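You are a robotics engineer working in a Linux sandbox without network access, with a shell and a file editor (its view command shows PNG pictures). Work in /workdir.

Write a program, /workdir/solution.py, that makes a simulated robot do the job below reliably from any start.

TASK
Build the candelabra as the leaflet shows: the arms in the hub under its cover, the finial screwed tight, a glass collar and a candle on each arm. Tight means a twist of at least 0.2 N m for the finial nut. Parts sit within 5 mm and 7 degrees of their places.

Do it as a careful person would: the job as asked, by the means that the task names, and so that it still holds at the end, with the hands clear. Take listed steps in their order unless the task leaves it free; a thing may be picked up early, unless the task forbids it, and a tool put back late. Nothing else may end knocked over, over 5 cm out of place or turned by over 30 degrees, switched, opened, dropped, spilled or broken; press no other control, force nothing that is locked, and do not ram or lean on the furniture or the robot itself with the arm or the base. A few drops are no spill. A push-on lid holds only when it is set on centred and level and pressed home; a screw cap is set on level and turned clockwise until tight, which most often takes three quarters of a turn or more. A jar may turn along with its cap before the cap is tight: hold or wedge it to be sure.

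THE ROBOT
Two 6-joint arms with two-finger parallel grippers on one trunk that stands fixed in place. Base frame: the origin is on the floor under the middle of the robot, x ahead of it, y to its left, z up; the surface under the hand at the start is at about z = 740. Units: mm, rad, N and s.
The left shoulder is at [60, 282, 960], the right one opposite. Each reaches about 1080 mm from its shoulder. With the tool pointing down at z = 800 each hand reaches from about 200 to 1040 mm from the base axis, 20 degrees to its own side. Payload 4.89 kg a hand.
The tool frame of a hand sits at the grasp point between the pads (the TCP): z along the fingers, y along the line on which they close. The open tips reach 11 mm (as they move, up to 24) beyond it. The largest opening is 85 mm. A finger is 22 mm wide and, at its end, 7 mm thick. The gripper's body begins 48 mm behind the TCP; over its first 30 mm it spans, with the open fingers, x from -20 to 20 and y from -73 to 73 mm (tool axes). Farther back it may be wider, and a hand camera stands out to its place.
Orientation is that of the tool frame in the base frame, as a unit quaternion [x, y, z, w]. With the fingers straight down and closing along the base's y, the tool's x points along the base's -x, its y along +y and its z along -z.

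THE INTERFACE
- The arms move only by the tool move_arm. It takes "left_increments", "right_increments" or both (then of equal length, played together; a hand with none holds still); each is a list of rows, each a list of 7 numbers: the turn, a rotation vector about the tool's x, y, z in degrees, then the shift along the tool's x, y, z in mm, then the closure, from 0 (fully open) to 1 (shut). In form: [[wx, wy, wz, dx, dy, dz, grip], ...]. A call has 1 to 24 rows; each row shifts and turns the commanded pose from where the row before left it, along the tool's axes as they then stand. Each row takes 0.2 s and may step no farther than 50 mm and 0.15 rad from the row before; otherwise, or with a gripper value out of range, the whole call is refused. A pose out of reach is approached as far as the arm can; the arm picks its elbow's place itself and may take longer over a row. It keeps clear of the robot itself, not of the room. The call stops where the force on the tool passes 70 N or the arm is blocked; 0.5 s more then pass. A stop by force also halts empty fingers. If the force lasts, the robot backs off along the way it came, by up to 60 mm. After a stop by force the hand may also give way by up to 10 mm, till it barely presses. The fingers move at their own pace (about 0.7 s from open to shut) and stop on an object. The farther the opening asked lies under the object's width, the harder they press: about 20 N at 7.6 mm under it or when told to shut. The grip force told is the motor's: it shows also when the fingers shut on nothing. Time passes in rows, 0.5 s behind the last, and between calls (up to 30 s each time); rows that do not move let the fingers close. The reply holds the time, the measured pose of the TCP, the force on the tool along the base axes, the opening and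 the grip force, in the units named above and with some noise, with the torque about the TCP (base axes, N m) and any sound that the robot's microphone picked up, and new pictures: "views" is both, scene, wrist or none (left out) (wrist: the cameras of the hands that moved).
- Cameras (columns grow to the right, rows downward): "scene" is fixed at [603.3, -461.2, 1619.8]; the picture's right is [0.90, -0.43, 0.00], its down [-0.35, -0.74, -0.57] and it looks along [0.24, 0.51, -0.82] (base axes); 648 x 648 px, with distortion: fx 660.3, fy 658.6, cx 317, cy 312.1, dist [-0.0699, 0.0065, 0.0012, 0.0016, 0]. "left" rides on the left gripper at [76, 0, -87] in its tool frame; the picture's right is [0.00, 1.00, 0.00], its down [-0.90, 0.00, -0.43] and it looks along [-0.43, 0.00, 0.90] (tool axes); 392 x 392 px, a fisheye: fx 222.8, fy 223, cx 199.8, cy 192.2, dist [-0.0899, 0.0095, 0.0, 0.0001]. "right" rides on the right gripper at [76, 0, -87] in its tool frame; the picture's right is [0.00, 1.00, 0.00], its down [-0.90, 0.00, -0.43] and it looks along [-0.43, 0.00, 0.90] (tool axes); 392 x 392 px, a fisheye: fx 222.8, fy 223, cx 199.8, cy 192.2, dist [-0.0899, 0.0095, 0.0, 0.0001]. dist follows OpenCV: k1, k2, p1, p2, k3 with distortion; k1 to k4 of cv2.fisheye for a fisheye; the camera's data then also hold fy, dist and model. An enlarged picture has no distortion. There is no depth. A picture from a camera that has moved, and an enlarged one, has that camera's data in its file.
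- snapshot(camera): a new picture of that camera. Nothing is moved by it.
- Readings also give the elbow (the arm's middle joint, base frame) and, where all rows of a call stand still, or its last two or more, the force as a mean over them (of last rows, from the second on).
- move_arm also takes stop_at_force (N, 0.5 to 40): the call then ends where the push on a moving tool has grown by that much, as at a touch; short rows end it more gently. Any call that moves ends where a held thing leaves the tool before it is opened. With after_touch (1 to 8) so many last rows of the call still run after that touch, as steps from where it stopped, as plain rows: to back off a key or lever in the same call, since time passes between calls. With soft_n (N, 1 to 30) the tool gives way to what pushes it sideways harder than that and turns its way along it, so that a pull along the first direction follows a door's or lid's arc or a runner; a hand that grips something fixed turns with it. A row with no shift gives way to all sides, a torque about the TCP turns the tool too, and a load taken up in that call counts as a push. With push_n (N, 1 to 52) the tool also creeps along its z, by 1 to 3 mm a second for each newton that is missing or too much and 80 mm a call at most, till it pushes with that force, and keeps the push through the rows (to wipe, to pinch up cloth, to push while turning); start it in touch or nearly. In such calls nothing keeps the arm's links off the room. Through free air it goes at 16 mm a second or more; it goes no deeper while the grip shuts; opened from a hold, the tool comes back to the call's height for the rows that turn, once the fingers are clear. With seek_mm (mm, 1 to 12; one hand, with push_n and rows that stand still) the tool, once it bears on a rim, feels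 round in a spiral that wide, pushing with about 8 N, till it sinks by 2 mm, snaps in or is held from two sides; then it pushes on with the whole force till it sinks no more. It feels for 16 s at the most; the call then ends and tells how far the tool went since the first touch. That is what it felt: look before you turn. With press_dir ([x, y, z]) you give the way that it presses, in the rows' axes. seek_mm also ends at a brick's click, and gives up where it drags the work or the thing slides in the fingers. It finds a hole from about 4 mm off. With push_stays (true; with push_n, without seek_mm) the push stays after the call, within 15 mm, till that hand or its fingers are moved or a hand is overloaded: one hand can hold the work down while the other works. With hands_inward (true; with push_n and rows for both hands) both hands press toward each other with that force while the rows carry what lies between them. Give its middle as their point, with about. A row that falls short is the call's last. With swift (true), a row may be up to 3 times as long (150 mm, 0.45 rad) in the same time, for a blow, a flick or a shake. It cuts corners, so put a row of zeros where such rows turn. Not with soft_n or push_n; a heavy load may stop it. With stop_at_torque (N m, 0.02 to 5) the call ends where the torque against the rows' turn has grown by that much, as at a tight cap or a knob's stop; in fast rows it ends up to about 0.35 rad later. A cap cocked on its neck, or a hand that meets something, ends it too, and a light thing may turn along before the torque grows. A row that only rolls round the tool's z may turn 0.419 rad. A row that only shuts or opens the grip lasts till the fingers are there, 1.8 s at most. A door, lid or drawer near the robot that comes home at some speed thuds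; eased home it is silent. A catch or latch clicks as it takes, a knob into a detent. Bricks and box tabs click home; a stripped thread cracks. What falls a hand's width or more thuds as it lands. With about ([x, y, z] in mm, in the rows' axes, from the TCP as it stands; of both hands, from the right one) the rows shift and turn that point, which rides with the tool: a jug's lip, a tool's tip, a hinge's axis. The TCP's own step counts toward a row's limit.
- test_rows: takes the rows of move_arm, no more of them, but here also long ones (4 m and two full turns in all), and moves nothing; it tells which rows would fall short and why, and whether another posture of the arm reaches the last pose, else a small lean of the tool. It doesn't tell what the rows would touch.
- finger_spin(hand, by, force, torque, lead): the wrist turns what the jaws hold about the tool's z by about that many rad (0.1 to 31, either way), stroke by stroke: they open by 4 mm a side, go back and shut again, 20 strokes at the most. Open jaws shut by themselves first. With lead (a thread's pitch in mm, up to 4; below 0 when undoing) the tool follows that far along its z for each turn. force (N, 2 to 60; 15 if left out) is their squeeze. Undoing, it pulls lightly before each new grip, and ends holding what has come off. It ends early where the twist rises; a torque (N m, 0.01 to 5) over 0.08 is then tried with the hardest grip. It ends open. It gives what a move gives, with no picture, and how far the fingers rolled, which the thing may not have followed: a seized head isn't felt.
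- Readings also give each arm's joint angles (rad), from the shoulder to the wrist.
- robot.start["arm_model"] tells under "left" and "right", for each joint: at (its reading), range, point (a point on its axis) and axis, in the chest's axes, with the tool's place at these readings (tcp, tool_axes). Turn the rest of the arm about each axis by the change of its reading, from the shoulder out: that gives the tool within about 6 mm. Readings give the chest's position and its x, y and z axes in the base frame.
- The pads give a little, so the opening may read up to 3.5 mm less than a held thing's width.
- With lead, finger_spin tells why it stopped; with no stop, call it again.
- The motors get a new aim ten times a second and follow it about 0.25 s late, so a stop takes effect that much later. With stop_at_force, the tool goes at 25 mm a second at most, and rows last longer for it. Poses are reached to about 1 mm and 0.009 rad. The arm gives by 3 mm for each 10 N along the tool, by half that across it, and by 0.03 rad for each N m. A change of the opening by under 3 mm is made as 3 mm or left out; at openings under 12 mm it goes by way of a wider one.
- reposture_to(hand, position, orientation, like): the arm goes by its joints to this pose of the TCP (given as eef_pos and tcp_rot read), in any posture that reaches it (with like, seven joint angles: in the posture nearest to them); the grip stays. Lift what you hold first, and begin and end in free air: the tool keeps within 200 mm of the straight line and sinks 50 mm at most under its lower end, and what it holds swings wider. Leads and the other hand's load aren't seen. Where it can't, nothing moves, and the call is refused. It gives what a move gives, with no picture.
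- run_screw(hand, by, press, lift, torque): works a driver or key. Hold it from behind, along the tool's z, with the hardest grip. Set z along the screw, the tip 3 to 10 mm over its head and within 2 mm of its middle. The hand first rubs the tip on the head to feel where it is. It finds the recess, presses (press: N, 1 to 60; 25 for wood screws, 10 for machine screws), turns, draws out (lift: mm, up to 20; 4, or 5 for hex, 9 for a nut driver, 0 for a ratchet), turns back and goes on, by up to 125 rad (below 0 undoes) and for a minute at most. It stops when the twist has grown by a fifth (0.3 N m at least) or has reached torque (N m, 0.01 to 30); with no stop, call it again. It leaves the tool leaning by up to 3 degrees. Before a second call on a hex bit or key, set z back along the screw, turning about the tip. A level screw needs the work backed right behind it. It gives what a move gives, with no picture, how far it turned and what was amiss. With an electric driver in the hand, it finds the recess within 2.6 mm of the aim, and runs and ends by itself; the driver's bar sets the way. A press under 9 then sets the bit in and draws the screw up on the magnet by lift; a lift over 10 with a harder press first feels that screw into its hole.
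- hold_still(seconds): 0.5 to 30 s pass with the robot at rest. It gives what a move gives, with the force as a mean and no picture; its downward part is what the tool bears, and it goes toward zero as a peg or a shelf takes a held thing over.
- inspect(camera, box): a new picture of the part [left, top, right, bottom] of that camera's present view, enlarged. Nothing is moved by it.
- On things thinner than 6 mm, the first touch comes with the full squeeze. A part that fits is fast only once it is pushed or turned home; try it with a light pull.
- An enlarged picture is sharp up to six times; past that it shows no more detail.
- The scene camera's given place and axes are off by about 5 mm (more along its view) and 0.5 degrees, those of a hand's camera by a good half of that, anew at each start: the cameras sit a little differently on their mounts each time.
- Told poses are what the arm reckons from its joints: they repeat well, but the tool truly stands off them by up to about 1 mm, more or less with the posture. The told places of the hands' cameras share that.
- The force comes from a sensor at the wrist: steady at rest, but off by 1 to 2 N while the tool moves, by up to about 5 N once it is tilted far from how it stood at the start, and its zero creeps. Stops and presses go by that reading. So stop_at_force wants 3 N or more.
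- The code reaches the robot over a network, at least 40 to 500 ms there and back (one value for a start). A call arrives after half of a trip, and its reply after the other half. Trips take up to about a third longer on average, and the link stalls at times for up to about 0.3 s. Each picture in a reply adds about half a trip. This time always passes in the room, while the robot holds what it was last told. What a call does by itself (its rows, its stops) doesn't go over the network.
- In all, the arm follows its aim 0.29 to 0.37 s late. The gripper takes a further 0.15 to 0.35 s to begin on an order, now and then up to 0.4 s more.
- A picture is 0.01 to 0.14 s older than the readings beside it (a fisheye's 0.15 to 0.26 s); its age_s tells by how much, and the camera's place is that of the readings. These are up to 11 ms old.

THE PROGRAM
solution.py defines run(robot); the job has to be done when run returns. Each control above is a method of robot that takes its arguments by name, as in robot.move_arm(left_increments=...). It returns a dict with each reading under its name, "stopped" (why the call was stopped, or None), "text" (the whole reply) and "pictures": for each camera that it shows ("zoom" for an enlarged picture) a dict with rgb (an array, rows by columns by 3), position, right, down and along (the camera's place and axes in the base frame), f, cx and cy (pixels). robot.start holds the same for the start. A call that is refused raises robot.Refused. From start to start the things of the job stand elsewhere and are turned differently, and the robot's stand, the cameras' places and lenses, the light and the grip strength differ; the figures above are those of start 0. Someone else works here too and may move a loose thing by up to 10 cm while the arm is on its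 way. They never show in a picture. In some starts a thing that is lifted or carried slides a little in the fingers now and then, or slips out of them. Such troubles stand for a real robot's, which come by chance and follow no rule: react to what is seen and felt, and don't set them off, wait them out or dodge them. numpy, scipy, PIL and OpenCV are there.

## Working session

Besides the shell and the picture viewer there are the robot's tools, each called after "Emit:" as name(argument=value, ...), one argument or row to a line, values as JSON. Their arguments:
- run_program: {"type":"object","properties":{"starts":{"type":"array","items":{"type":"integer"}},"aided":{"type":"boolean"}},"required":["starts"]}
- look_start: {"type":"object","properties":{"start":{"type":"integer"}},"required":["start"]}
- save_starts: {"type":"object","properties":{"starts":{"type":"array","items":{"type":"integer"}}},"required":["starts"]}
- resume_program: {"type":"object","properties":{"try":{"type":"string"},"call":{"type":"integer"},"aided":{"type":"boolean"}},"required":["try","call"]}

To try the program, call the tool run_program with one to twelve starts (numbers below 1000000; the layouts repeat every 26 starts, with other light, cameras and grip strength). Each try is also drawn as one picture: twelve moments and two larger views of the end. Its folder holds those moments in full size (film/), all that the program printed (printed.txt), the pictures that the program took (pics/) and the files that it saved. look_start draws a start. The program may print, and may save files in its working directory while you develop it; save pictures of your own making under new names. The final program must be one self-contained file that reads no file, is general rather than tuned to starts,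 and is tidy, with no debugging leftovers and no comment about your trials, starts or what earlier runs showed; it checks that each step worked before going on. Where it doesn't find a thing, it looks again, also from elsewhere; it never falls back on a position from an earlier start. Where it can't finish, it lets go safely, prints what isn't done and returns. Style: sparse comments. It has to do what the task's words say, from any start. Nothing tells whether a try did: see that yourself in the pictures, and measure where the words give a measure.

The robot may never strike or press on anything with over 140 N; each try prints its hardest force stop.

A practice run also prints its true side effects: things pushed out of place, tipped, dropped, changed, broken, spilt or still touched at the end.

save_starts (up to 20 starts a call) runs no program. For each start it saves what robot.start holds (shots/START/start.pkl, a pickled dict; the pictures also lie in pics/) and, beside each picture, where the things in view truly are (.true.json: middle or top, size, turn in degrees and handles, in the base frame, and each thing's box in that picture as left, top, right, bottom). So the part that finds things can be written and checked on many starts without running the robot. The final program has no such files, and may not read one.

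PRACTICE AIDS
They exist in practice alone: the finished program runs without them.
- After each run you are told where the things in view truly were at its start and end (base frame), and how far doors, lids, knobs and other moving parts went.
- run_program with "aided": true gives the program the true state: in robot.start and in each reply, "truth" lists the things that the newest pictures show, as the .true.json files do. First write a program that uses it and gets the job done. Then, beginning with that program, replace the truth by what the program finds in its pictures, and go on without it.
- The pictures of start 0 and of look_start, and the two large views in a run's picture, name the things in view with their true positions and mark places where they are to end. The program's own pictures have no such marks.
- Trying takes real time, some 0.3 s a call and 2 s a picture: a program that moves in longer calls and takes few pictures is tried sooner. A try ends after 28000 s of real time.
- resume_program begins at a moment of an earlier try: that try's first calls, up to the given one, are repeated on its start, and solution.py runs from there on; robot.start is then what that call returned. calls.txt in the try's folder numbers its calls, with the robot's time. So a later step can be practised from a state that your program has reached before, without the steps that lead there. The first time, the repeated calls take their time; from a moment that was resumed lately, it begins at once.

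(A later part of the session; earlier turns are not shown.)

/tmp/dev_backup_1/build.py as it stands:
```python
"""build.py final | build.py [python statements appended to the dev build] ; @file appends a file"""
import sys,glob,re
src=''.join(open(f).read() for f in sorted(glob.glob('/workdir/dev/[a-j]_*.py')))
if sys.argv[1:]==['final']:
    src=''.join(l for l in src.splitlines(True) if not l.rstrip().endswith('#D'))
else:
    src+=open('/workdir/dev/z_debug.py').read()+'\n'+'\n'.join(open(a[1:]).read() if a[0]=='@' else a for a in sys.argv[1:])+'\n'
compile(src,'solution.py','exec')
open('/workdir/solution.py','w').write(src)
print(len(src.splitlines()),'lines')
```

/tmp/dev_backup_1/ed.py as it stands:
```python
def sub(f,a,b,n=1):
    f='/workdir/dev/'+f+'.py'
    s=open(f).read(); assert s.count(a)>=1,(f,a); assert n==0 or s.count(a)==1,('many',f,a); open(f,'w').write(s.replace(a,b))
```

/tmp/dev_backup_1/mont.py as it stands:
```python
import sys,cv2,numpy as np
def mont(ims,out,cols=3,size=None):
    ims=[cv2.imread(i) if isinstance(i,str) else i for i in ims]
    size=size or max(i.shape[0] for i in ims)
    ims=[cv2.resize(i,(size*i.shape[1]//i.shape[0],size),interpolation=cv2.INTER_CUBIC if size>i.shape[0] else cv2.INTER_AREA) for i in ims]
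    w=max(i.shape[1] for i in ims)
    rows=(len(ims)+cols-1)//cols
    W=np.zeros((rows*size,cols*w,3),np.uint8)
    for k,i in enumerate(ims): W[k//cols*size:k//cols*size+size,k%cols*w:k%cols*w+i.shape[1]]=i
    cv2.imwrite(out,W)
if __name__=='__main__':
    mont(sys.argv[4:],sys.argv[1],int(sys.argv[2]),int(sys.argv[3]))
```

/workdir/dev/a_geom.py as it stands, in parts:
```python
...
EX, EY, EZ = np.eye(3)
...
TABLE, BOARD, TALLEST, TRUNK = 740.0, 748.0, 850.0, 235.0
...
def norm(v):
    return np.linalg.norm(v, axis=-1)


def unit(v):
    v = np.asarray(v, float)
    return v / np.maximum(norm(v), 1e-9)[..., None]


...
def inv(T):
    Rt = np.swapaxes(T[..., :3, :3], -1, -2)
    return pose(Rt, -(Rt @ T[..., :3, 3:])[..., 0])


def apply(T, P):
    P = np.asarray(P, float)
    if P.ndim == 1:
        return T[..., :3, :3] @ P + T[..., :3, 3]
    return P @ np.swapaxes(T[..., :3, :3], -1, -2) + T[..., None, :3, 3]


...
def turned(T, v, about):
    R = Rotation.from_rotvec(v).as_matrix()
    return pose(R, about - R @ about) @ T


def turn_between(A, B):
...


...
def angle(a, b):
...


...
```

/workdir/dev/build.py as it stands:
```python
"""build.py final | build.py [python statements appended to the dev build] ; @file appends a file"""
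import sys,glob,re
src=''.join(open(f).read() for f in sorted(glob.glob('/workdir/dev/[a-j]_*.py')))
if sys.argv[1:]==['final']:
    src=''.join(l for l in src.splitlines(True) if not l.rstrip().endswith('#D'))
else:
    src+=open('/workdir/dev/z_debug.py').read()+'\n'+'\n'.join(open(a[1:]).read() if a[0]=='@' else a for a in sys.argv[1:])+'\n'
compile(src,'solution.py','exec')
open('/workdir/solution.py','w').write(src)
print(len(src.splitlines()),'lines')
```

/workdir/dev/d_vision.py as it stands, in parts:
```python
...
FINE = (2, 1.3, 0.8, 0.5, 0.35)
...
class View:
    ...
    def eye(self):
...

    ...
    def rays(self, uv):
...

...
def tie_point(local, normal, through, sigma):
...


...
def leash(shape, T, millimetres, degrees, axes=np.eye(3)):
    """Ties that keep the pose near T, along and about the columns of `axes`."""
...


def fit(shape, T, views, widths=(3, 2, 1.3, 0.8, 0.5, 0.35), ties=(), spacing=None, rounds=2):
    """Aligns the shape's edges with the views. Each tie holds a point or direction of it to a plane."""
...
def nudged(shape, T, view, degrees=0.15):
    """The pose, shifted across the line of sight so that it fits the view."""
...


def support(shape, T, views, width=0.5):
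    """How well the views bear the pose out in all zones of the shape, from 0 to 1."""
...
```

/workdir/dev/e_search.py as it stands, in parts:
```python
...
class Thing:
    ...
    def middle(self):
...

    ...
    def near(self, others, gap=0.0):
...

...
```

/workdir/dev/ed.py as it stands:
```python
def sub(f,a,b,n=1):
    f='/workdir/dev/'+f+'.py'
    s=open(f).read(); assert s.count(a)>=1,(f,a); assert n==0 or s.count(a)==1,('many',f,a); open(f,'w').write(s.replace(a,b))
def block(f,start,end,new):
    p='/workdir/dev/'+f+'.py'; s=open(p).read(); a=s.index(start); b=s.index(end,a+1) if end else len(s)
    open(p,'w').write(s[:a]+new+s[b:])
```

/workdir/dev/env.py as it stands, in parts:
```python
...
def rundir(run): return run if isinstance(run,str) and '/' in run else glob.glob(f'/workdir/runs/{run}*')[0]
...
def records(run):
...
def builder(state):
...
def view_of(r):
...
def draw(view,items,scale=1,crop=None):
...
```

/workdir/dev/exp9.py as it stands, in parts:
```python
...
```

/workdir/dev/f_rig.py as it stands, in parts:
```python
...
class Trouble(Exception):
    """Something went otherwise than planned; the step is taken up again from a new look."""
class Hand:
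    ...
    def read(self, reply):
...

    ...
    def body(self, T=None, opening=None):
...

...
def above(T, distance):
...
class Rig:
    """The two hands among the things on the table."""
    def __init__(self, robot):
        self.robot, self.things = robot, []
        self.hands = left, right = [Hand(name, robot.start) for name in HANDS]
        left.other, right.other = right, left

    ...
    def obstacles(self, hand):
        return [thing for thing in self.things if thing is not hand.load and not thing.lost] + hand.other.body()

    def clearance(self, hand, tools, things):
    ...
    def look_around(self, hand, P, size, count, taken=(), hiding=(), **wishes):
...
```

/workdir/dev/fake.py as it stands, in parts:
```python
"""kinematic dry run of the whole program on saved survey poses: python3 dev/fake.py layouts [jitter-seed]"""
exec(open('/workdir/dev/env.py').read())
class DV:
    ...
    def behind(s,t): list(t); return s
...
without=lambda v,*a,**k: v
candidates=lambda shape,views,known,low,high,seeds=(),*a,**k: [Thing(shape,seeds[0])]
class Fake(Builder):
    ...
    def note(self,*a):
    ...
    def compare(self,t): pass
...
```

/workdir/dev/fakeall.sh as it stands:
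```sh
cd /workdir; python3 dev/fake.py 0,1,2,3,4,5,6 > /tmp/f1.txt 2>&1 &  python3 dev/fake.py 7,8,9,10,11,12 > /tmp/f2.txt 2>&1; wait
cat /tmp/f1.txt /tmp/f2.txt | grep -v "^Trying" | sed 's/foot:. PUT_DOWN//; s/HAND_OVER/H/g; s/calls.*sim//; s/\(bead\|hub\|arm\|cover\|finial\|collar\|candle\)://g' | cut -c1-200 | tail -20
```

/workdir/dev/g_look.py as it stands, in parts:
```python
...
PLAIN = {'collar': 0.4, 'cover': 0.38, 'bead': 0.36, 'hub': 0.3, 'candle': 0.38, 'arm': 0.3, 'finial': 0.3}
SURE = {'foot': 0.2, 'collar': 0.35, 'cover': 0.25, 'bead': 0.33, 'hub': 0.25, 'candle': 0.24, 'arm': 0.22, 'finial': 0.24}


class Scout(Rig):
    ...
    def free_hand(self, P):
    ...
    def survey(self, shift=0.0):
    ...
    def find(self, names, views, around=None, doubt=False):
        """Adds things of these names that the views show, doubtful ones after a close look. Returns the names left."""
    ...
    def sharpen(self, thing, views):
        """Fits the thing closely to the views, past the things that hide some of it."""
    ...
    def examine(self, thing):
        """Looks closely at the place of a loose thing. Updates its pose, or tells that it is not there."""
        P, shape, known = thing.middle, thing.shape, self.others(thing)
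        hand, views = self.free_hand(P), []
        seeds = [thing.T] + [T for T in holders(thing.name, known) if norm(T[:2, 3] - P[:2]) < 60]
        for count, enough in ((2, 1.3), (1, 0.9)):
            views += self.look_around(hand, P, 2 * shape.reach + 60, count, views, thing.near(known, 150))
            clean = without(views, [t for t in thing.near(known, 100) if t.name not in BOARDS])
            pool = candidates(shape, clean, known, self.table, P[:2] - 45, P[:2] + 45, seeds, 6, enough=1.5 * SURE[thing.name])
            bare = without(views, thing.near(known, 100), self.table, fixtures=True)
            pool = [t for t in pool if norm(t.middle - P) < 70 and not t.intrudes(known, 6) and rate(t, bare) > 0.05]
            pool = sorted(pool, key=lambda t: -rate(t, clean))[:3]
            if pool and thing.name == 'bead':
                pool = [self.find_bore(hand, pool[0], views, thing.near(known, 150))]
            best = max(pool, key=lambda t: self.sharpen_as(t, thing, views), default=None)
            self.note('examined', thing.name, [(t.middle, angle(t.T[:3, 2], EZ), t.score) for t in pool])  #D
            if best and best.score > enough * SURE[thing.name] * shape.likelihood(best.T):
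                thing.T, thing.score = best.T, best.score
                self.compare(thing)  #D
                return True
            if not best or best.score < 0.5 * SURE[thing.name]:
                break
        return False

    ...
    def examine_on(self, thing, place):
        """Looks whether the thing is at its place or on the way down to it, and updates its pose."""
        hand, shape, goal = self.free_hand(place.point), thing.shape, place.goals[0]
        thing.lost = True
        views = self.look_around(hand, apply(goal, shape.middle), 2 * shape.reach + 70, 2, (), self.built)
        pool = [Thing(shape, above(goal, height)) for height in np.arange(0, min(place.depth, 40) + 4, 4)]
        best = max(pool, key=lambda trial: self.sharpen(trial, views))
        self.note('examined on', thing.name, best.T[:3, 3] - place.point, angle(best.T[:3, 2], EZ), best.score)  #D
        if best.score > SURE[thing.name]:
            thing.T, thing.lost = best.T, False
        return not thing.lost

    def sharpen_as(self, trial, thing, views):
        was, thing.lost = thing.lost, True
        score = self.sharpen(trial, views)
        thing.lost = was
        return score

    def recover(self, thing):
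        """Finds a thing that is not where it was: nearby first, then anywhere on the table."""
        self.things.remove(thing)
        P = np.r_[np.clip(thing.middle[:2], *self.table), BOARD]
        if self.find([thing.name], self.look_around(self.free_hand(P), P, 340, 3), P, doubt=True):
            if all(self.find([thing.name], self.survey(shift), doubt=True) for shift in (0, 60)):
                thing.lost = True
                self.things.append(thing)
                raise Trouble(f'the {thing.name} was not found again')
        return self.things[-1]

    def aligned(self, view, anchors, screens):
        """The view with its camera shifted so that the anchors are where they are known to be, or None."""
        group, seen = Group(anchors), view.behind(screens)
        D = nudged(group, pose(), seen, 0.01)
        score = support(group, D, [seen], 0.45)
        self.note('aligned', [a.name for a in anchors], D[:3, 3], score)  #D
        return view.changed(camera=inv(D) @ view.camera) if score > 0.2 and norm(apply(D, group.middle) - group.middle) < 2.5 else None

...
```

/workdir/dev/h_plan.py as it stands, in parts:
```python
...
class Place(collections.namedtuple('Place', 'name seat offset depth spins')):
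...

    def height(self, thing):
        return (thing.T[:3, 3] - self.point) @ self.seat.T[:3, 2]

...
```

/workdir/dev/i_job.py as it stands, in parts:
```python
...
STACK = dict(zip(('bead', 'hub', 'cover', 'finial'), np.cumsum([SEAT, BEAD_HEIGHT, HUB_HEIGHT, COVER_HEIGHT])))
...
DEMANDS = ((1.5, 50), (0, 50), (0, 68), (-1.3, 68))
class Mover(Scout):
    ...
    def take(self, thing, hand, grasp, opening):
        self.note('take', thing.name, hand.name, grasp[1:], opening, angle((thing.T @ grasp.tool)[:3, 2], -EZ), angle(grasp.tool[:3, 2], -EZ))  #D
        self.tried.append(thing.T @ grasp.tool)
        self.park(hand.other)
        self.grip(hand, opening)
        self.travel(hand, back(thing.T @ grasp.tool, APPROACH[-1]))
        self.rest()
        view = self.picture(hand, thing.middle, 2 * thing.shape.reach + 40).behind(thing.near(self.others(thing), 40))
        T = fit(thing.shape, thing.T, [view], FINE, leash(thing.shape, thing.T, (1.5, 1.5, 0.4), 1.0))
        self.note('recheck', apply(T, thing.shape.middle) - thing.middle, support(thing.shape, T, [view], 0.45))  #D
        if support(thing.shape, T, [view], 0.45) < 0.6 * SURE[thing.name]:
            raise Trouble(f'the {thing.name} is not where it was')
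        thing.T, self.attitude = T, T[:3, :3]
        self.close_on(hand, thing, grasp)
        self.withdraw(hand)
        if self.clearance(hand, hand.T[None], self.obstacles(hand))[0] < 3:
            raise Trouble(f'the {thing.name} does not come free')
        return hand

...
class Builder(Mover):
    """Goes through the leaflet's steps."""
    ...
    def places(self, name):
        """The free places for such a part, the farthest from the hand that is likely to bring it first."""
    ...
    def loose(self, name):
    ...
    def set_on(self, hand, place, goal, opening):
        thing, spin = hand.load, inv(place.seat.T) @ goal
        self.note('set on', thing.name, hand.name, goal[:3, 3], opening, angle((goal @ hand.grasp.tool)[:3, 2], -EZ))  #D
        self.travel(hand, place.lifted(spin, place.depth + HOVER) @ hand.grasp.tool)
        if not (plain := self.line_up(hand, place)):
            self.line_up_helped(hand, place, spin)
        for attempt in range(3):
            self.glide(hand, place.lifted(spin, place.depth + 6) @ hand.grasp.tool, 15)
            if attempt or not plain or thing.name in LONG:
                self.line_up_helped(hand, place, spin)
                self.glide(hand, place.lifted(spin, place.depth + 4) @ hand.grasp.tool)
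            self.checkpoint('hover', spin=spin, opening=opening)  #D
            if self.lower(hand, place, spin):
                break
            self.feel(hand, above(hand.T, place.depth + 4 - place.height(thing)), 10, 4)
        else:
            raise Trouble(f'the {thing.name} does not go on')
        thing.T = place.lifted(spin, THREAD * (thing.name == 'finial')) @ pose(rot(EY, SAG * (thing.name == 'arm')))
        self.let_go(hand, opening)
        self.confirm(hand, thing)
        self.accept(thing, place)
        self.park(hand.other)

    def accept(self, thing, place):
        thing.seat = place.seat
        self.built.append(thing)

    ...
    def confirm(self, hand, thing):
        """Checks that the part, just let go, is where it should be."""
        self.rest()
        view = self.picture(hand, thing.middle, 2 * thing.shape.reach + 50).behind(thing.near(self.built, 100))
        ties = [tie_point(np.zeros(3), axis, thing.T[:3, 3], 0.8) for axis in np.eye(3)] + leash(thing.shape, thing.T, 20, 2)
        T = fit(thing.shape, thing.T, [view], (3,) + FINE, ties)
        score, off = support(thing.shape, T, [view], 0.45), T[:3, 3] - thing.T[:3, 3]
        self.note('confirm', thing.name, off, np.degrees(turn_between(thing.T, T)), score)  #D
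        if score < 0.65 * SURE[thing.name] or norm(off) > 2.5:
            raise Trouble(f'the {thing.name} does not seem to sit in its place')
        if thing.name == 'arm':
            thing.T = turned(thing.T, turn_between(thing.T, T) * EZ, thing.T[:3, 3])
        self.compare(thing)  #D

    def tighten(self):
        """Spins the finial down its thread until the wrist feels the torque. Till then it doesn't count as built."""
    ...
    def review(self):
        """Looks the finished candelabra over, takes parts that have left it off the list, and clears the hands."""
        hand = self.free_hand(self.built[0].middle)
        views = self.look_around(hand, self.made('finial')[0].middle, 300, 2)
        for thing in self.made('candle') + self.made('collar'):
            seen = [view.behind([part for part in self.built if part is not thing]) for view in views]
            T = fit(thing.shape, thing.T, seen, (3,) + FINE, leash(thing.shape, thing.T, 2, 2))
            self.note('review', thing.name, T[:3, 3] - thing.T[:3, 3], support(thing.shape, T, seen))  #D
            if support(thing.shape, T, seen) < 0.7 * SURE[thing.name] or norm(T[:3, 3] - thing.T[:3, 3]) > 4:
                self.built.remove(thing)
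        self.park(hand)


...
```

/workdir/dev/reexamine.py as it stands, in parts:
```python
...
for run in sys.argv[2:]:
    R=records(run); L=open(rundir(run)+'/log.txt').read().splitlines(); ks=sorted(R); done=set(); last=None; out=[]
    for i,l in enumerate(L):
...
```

```bash
cd /workdir; python3 - <<'E'
import sys; sys.path.insert(0,'dev')
from ed import *
sub('f_rig',"self.robot, self.things = robot, []","self.robot, self.things, self.ghosts = robot, [], []")
sub('f_rig',"""        return [thing for thing in self.things if thing is not hand.load and not thing.lost] + hand.other.body()
""","""        \"\"\"What the hand has to keep off. The ghosts stand where a part may have been left on the candelabra.\"\"\"
        things = [thing for thing in self.things if thing is not hand.load and not thing.lost]
        return things + hand.other.body() + ([] if hand.load else self.ghosts)
""")
block('g_look',"        hand, shape, goal = self.free_hand(place.point), thing.shape, place.goals[0]","    def sharpen_as(","""        hand, shape, views = self.free_hand(place.point), thing.shape, []
        goals, heights = place.goals[:8 if thing.name == 'hub' else 1], np.arange(0, min(place.depth, 40) + 4, 4)
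        thing.lost, self.ghosts = True, place.ghosts(shape)
        for count in (2, 1, 1):
            views += self.look_around(hand, apply(goals[0], shape.middle), 2 * shape.reach + 70, count, views, self.built)
            pool = [Thing(shape, above(goal, height)) for goal in goals for height in heights]
            best = max(pool, key=lambda trial: self.sharpen(trial, views))
            self.note('examined on', thing.name, best.T[:3, 3] - place.point, angle(best.T[:3, 2], EZ), best.score)  #D
            if best.score > 0.65 * SURE[thing.name]:
                thing.T, thing.lost = best.T, False
            if best.score > SURE[thing.name] or best.score < 0.35 * SURE[thing.name]:
                break
        return not thing.lost

""")
block('g_look',"        self.things.remove(thing)\n        P = np.r_","    def aligned(","""        thing.lost, P = True, np.r_[np.clip(thing.middle[:2], *self.table), BOARD]
        if self.find([thing.name], self.look_around(self.free_hand(P), P, 340, 3), P, doubt=True):
            if all(self.find([thing.name], self.survey(shift), doubt=True) for shift in (0, 60)):
                raise Trouble(f'the {thing.name} was not found again')
        self.things.remove(thing)
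        return self.things[-1]

""")
sub('h_plan',"""    def height(self, thing):
""","""    def ghosts(self, shape):
        return [Thing(shape, above(self.goals[0], height)) for height in np.linspace(0, self.depth, 3)]

    def height(self, thing):
""")
sub('i_job',"        self.tried.append(thing.T @ grasp.tool)\n","        self.tried, self.ghosts = self.tried + [thing.T @ grasp.tool], []\n")
sub('i_job',"        thing, spin = hand.load, inv(place.seat.T) @ goal\n","        thing, spin, self.ghosts = hand.load, inv(place.seat.T) @ goal, place.ghosts(hand.load.shape)\n")
sub('i_job',"        thing.seat = place.seat\n","        thing.seat, self.ghosts = place.seat, []\n")
E
cat > /tmp/t4.py <<'E'
exec(open('/workdir/dev/env.py').read())
NEXT={'bead':['hub'],'hub':['arm','cover'],'arm':['collar'],'cover':['finial'],'collar':['candle']}
for run in ('026_start7','026_start9','026_start27','026_start29'):
    R=records(run); ks=sorted(R); n=0
    for l in open(rundir(run)+'/log.txt'):
        w=l.split()
        if w[2:4]!=['examined','on']: continue
        n+=1
        if n>3 and run in('026_start7','026_start9'): break
        c=int(w[0]); j=ks.index(c); V=[view_of(R[k]) for k in ks[j-1:j+1]]; b=builder(R[c]['state']); name=w[4]
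        Rig.note=lambda *a:None
        out=[]
        for nm in [name]+NEXT.get(name,[]):
            thing=b.loose(nm)[0]
            A=[np.eye(3)-np.outer(r,r) for r in [unit(v.rays(v.size/2)) for v in V]]; P=np.linalg.solve(sum(A),sum(a@v.eye for a,v in zip(A,V)))
            place=min(b.places(nm),key=lambda p:norm(p.point-P))
            it=iter([V]); b.look_around=lambda *a,**k: next(it,[])
            got=[]; Rig.note=lambda s,*a: got.append(a)
            t0=time.time(); b.examine_on(thing,place); out.append(f'{nm} {got[0][-1]:.2f} z{got[0][2][2]:.0f} ({time.time()-t0:.0f}s)')
            if nm==name: b.accept(thing,place); thing.lost=False
        print(run,c,w[-1],'|',' ; '.join(out),flush=True)
E
timeout 550 python3 /tmp/t4.py
```

```text
026_start7 124 0.46 | bead 0.46 z1 (0s) ; hub 0.08 z30 (4s)
026_start7 162 0.16 | hub 0.41 z1 (7s) ; arm 0.05 z27 (1s) ; cover 0.16 z-5 (1s)
026_start7 348 0.18 | hub 0.49 z1 (7s) ; arm 0.04 z4 (1s) ; cover 0.19 z-5 (1s)
026_start9 186 0.43 | bead 0.43 z0 (1s) ; hub 0.07 z38 (4s)
026_start9 223 0.18 | hub 0.55 z0 (7s) ; arm 0.07 z3 (1s) ; cover 0.17 z-6 (1s)
026_start9 404 0.18 | hub 0.51 z1 (6s) ; arm 0.06 z28 (1s) ; cover 0.16 z-3 (1s)
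026_start27 138 0.50 | bead 0.50 z0 (0s) ; hub 0.06 z39 (5s)
026_start27 175 0.57 | hub 0.57 z-0 (7s) ; arm 0.08 z24 (2s) ; cover 0.09 z-6 (1s)
026_start27 219 0.34 | arm 0.34 z-1 (1s) ; collar 0.07 z12 (1s)
026_start27 334 0.45 | cover 0.45 z1 (1s) ; finial 0.06 z4 (0s)
026_start27 386 0.30 | finial 0.30 z8 (0s)
026_start27 409 0.27 | finial 0.27 z8 (0s)
026_start27 437 0.27 | finial 0.27 z0 (0s)
026_start27 493 0.52 | collar 0.52 z-1 (1s) ; candle 0.03 z16 (0s)
026_start27 587 0.25 | candle 0.25 z2 (1s)
026_start29 173 0.51 | bead 0.51 z0 (0s) ; hub 0.09 z38 (14s)
026_start29 211 0.55 | hub 0.55 z0 (7s) ; arm 0.06 z25 (1s) ; cover 0.15 z-1 (1s)
026_start29 255 0.30 | arm 0.30 z-0 (1s) ; collar 0.12 z6 (1s)
026_start29 385 0.50 | cover 0.50 z0 (1s) ; finial 0.05 z12 (0s)
026_start29 436 0.30 | finial 0.30 z7 (0s)
026_start29 459 0.30 | finial 0.30 z8 (0s)
026_start29 489 0.23 | finial 0.23 z-0 (1s)
026_start29 666 0.27 | finial 0.27 z-0 (0s)
026_start29 757 0.50 | collar 0.50 z0 (1s) ; candle 0.04 z8 (0s)
026_start29 821 0.45 | collar 0.45 z-0 (1s) ; candle 0.06 z17 (0s)
026_start29 869 0.23 | candle 0.23 z1 (1s)
```

```bash
cd /workdir; cat > /tmp/t5.py <<'E'
exec(open('/workdir/dev/env.py').read())
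import re
st=collections.defaultdict(list)
for d in sorted(glob.glob('/workdir/runs/02[2-6]_*')):
    if not os.path.exists(d+'/log.txt'): continue
    for l in open(d+'/log.txt'):
        w=l.split()
        if w[2] in('confirm','review','recheck'):
            vs=[np.array(v.split(),float) for v in re.findall(r'\[([^\]]*)\]',l)]
            st[w[2],w[3] if w[2]!='recheck' else ''].append((float(w[-1]),norm(vs[0]),norm(vs[-1]),d.split('/')[-1],int(w[0])))
for k,v in sorted(st.items()):
    a=np.array([x[:3] for x in v]); print(k,len(v),'score',np.percentile(a[:,0],[0,10,50]),'off',np.percentile(a[:,1],[50,90,100]),'turn',np.percentile(a[:,2],[50,90,100]))
print([x[3:] for x in st['confirm','collar'] if x[2]>3])
print([x[3:] for x in st['confirm','candle'] if x[0]<.22])
E
python3 /tmp/t5.py
```

```text
('confirm', 'arm') 38 score [0.22 0.25 0.32] off [0.86 1.78 2.22] turn [1.24 2.3  5.39]
('confirm', 'bead') 15 score [0.43 0.44 0.47] off [0.76 1.1  1.19] turn [0.38 1.26 1.6 ]
('confirm', 'candle') 35 score [0.16 0.25 0.33] off [0.39 0.73 1.02] turn [0.95 1.6  2.75]
('confirm', 'collar') 36 score [0.27 0.34 0.54] off [0.8  1.93 2.87] turn [0.69 6.17 8.85]
('confirm', 'cover') 12 score [0.41 0.46 0.47] off [0.75 0.88 0.93] turn [1.69 2.39 2.47]
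('confirm', 'finial') 26 score [0.28 0.3  0.38] off [0.65 0.93 0.97] turn [0.31 0.51 1.03]
('confirm', 'hub') 15 score [0.46 0.47 0.51] off [1.42 1.74 1.86] turn [0.39 0.57 2.98]
('recheck', '') 189 score [0.15 0.32 0.46] off [0.63 1.08 2.44] turn [0.63 1.08 2.44]
('review', 'candle') 33 score [0.26 0.27 0.37] off [1.78 2.41 2.92] turn [1.78 2.41 2.92]
('review', 'collar') 33 score [0.26 0.33 0.37] off [1.5  2.35 2.91] turn [1.5  2.35 2.91]
[('022_start3', 542), ('022_start5', 466), ('025_start10', 487), ('025_start11', 391), ('025_start12', 510), ('025_start26', 403), ('025_start8', 490), ('026_start29', 807)]
[('022_start5', 560)]
```

```bash
cd /workdir; cat > /tmp/t6.py <<'E'
exec(open('/workdir/dev/env.py').read())
ims=[]
for run,c,name in [('022_start3',542,'collar'),('025_start10',487,'collar'),('025_start8',490,'collar'),('026_start29',807,'collar'),('022_start5',560,'candle'),('025_start12',510,'collar')]:
    R=records(run); v=view_of(R[c]); b=builder(R[c]['state'])
    t=max((t for t in b.loose(name)),key=lambda t:t.T[2,3]); v=v.behind(t.near(b.built,100))
    T=nudged(t.shape,t.T,v); T2=fit(t.shape,t.T,[v],(3,)+FINE,[tie_point(np.zeros(3), axis, t.T[:3, 3], 0.8) for axis in np.eye(3)] + leash(t.shape, t.T, 20, 2))
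    T3=fit(t.shape,t.T,[v],FINE[1:],leash(t.shape,t.T,1,.7))
    T4=fit(t.shape,T,[v],FINE[2:],leash(t.shape,T,1,2))
    print(run,c,*[f'{support(t.shape,X,[v],.45):.2f} {X[:3,3]-t.T[:3,3]} {angle(X[:3,2],EZ):.1f} |' for X in (T2,T,T3,T4)],[(x['tilt']) for x in R[c]['truth'] if name in x['name'] and norm(x['centre']-t.middle)<10])
    ims.append(draw(v,[(t.shape,T)]))
mont(ims,'/workdir/m1.png',3,400)
E
python3 /tmp/t6.py
```

```text
022_start3 542 0.32 [-1.12 -0.28  2.04] 10.6 | 0.48 [-0.45 -0.28 -0.24] 2.2 | 0.49 [-0.31 -0.28 -0.48] 2.2 | 0.48 [-0.26 -0.32 -0.53] 2.2 | [1]
025_start10 487 0.38 [-0.02  0.11  0.54] 4.3 | 0.58 [-0.17 -0.34  0.03] 1.8 | 0.58 [-0.01 -0.47 -0.37] 1.7 | 0.58 [ 0.02 -0.48 -0.4 ] 1.6 | [1]
025_start8 490 0.40 [-0.36 -0.5   1.91] 10.3 | 0.36 [ 0.03 -0.19 -0.01] 2.1 | 0.36 [ 0.05 -0.18 -0.06] 2.1 | 0.36 [ 0.06 -0.19 -0.05] 2.1 | [2]
026_start29 807 0.34 [-0.49 -0.15  2.82] 10.7 | 0.38 [ 0.22 -0.04  0.09] 2.1 | 0.38 [ 0.05 -0.1   0.54] 2.0 | 0.38 [ 0.08 -0.13  0.52] 2.0 | [1]
022_start5 560 0.16 [-0.   -0.18  0.24] 1.0 | 0.18 [ 1.34 -1.66  0.85] 2.3 | 0.15 [ 0.55 -0.8   1.02] 1.8 | 0.18 [ 0.98 -0.95  0.93] 1.8 | [2]
025_start12 510 0.27 [-1.24 -1.    0.94] 7.1 | 0.49 [-0.73 -0.38 -0.39] 1.9 | 0.50 [-0.64 -0.33 -0.63] 1.9 | 0.50 [-0.7  -0.37 -0.58] 1.9 | [1]
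```

View /workdir/m1.png

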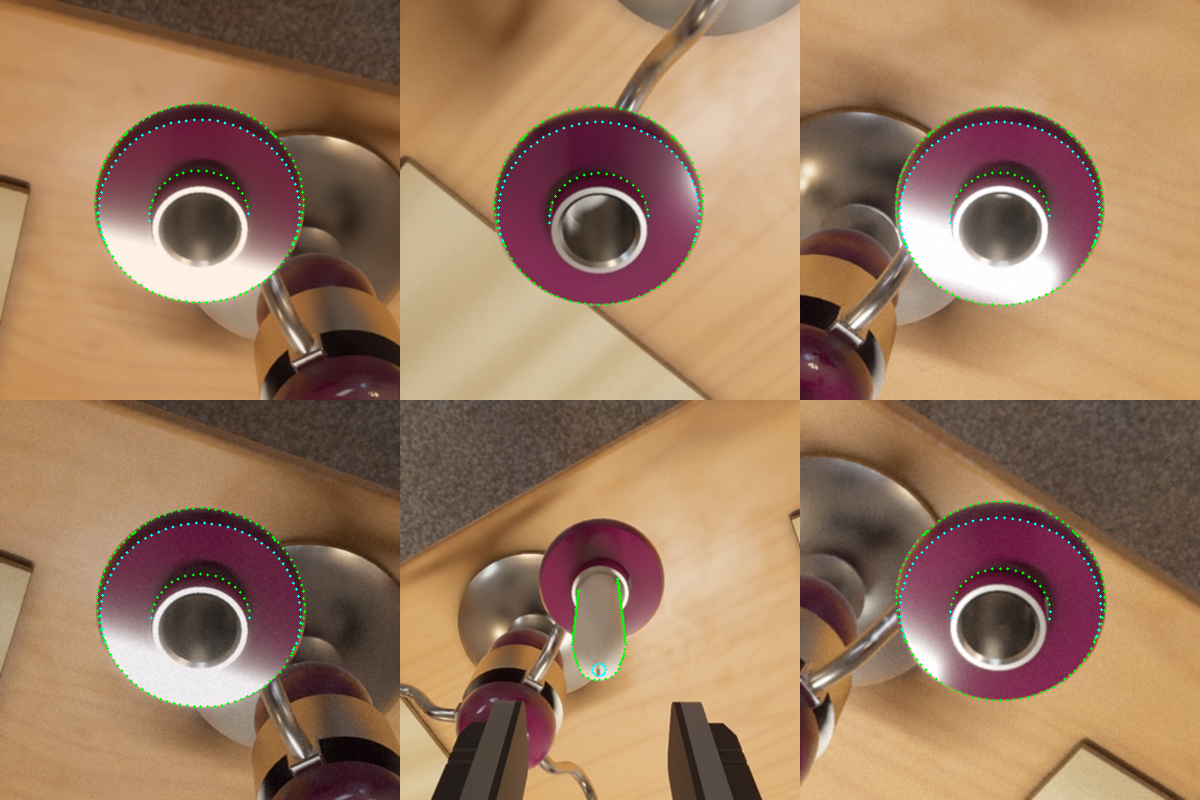

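```bash
cd /workdir; python3 - <<'E'
import sys; sys.path.insert(0,'dev')
from ed import *
sub('g_look',"""'arm': 0.22, 'finial': 0.24}
""","""'arm': 0.22, 'finial': 0.24}
SEATED = {'collar': 0.23, 'cover': 0.27, 'bead': 0.22, 'hub': 0.22, 'candle': 0.13, 'arm': 0.15, 'finial': 0.15}
""")
sub('g_look',"""            if best.score > 0.65 * SURE[thing.name]:
                thing.T, thing.lost = best.T, False
            if best.score > SURE[thing.name] or best.score < 0.35 * SURE[thing.name]:
""","""            if best.score > SEATED[thing.name]:
                thing.T, thing.lost = best.T, False
            if not 0.55 < best.score / SEATED[thing.name] < 1.4:
""")
block('i_job',"        T = fit(thing.shape, thing.T, [view], (3,) + FINE, ties)\n        score, off","        self.compare(thing)  #D\n\n    def tighten","""        for T in fit(thing.shape, thing.T, [view], (3,) + FINE, ties), nudged(thing.shape, thing.T, view):
            score, off = support(thing.shape, T, [view], 0.45), T[:3, 3] - thing.T[:3, 3]
            self.note('confirm', thing.name, off, np.degrees(turn_between(thing.T, T)), score)  #D
            if score > SEATED[thing.name] and norm(off) < 2.5:
                break
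        else:
            raise Trouble(f'the {thing.name} does not seem to sit in its place')
        if thing.name == 'arm':
            thing.T = turned(thing.T, turn_between(thing.T, T) * EZ, thing.T[:3, 3])
""")
sub('i_job',"< 0.7 * SURE[thing.name] or norm(T[:3, 3] - thing.T[:3, 3]) > 4:","< SEATED[thing.name] or norm(T[:3, 3] - thing.T[:3, 3]) > 4:")
E
sh dev/fakeall.sh
```

```text
  File "/workdir/dev/i_job.py", line 126, in assemble
    self.persist(self.add_part)
    ~~~~~~~~~~~~^^^^^^^^^^^^^^^
  File "/workdir/dev/i_job.py", line 149, in persist
    return step()
  File "/workdir/dev/i_job.py", line 197, in add_part
    elif hand := self.carrier or self.fetch(name):
                                 ~~~~~~~~~~^^^^^^
  File "/workdir/dev/i_job.py", line 226, in fetch
    thing.lost = not self.examine(thing)
                     ~~~~~~~~~~~~^^^^^^^
  File "/workdir/dev/g_look.py", line 97, in examine
    pool = [t for t in pool if norm(t.middle - P) < 70 and not t.intrudes(known, 6) and rate(t, bare) > 0.05]
                                    ^^^^^^^^
  File "/workdir/dev/e_search.py", line 95, in middle
    return apply(self.T, self.shape.middle)
  File "/workdir/dev/a_geom.py", line 51, in apply
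    return T[..., :3, :3] @ P + T[..., :3, 3]
           ~^^^^^^^^^^^^^
IndexError: invalid index to scalar variable.
```

```bash
cd /workdir; sed -i 's/candidates=lambda shape,views,known,low/candidates=lambda shape,views,known,table,low/' dev/fake.py; sh dev/fakeall.sh; python3 dev/build.py "MAX_TROUBLES=15" @dev/exp9.py
```

```text
0 ok 14 15s  661  l l l l H l H r r H l r r r r r
1 ok 14 17s  660  l l l l l H r r H r r r l r r
2 ok 14 20s  672  l H l l l H l H r r H l r r r r r
3 ok 14 11s  684  l l l l H l H l r H l l r r r r
4 ok 14 14s  721  l l l H l H l H r r H l r r r r r
5 ok 14 18s  726  l H l l H l H l H r r H r r r r r r
6 ok 14 11s  638  l l l l l l r H l r r l r l
7 ok 14 13s  594  l l l l l r r H r r r r r r
8 ok 14 18s  696  l l l l H l H r r H r r r r r r
9 ok 14 14s  666  l l l l l H r r H l r r l r r
10 ok 14 15s  627  l l l l l H r r H r r r r r r
11 ok 14 13s  635  l l l l l r r H l r r r r r
12 ok 14 14s  683  l l l l H l H r r H r r r r r r
2215 lines
```

```bash
cd /workdir; grep -h TROUBLE runs/0{19,21,22,25,26}_*/log.txt | cut -c12- | grep -v forced | sort | uniq -c | sort -rn | head -20; python3 - <<'E'
import pickle
for n in (7,9): print(pickle.load(open(f'/workdir/shots/{n}/start.pkl','rb'))['pictures']['scene']['f'])
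E
cat > dev/exp9.py <<'E'
_seen, _on = set(), []
_confirm0, _call0, _init0 = Builder.confirm, Rig.call, Rig.__init__
def _init(self, robot):
    global DEMANDS
    _init0(self, robot)
    f = robot.start['pictures']['scene']['f']
    if any(abs(f - x) < 0.02 for x in FORCED) or int(f * 10) % 3 == 0:
        _on.append(1); DEMANDS = DEMANDS[:3]
Rig.__init__ = _init
def _confirm(self, hand, thing):
    _confirm0(self, hand, thing)
    key = thing.name, thing.name == 'finial' and thing.T[2, 3] < self.built[0].T[2, 3] + STACK['finial'] + 2
    if _on and key not in _seen:
        _seen.add(key)
        raise Trouble('forced ' + thing.name)
Builder.confirm = _confirm
E
```

```text
     18  TROUBLE the hub was not found again
      9  TROUBLE the arm was not found
      8  TROUBLE there is no clear way for the right arm
      5  TROUBLE the arm was not where it had been
      3  TROUBLE the collar slipped out of the fingers
      2  TROUBLE the left arm did not get there: None
      2  TROUBLE the finial jammed high on its thread
      2  TROUBLE the fingers did not close well on the collar
      2  TROUBLE the cover slipped out of the fingers
      2  TROUBLE the arm slipped out of the fingers
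      2  TROUBLE no finial can be grasped
      1  TROUBLE the hub slipped out of the fingers
      1  TROUBLE the foot was not where it had been
      1  TROUBLE the finial was not found again
      1  TROUBLE the finial slipped out of the fingers
      1  TROUBLE the finial is not where it was
      1  TROUBLE the fingers did not close well on the finial
      1  TROUBLE the collar does not seem to sit in its place
      1  TROUBLE the bead slipped out of the fingers
      1  TROUBLE the arm was not found again
646.5
831.2
```

```bash
cd /workdir; python3 dev/build.py "MAX_TROUBLES=13" "FORCED=(646.5,831.2)" @dev/exp9.py
```

```text
2216 lines
```

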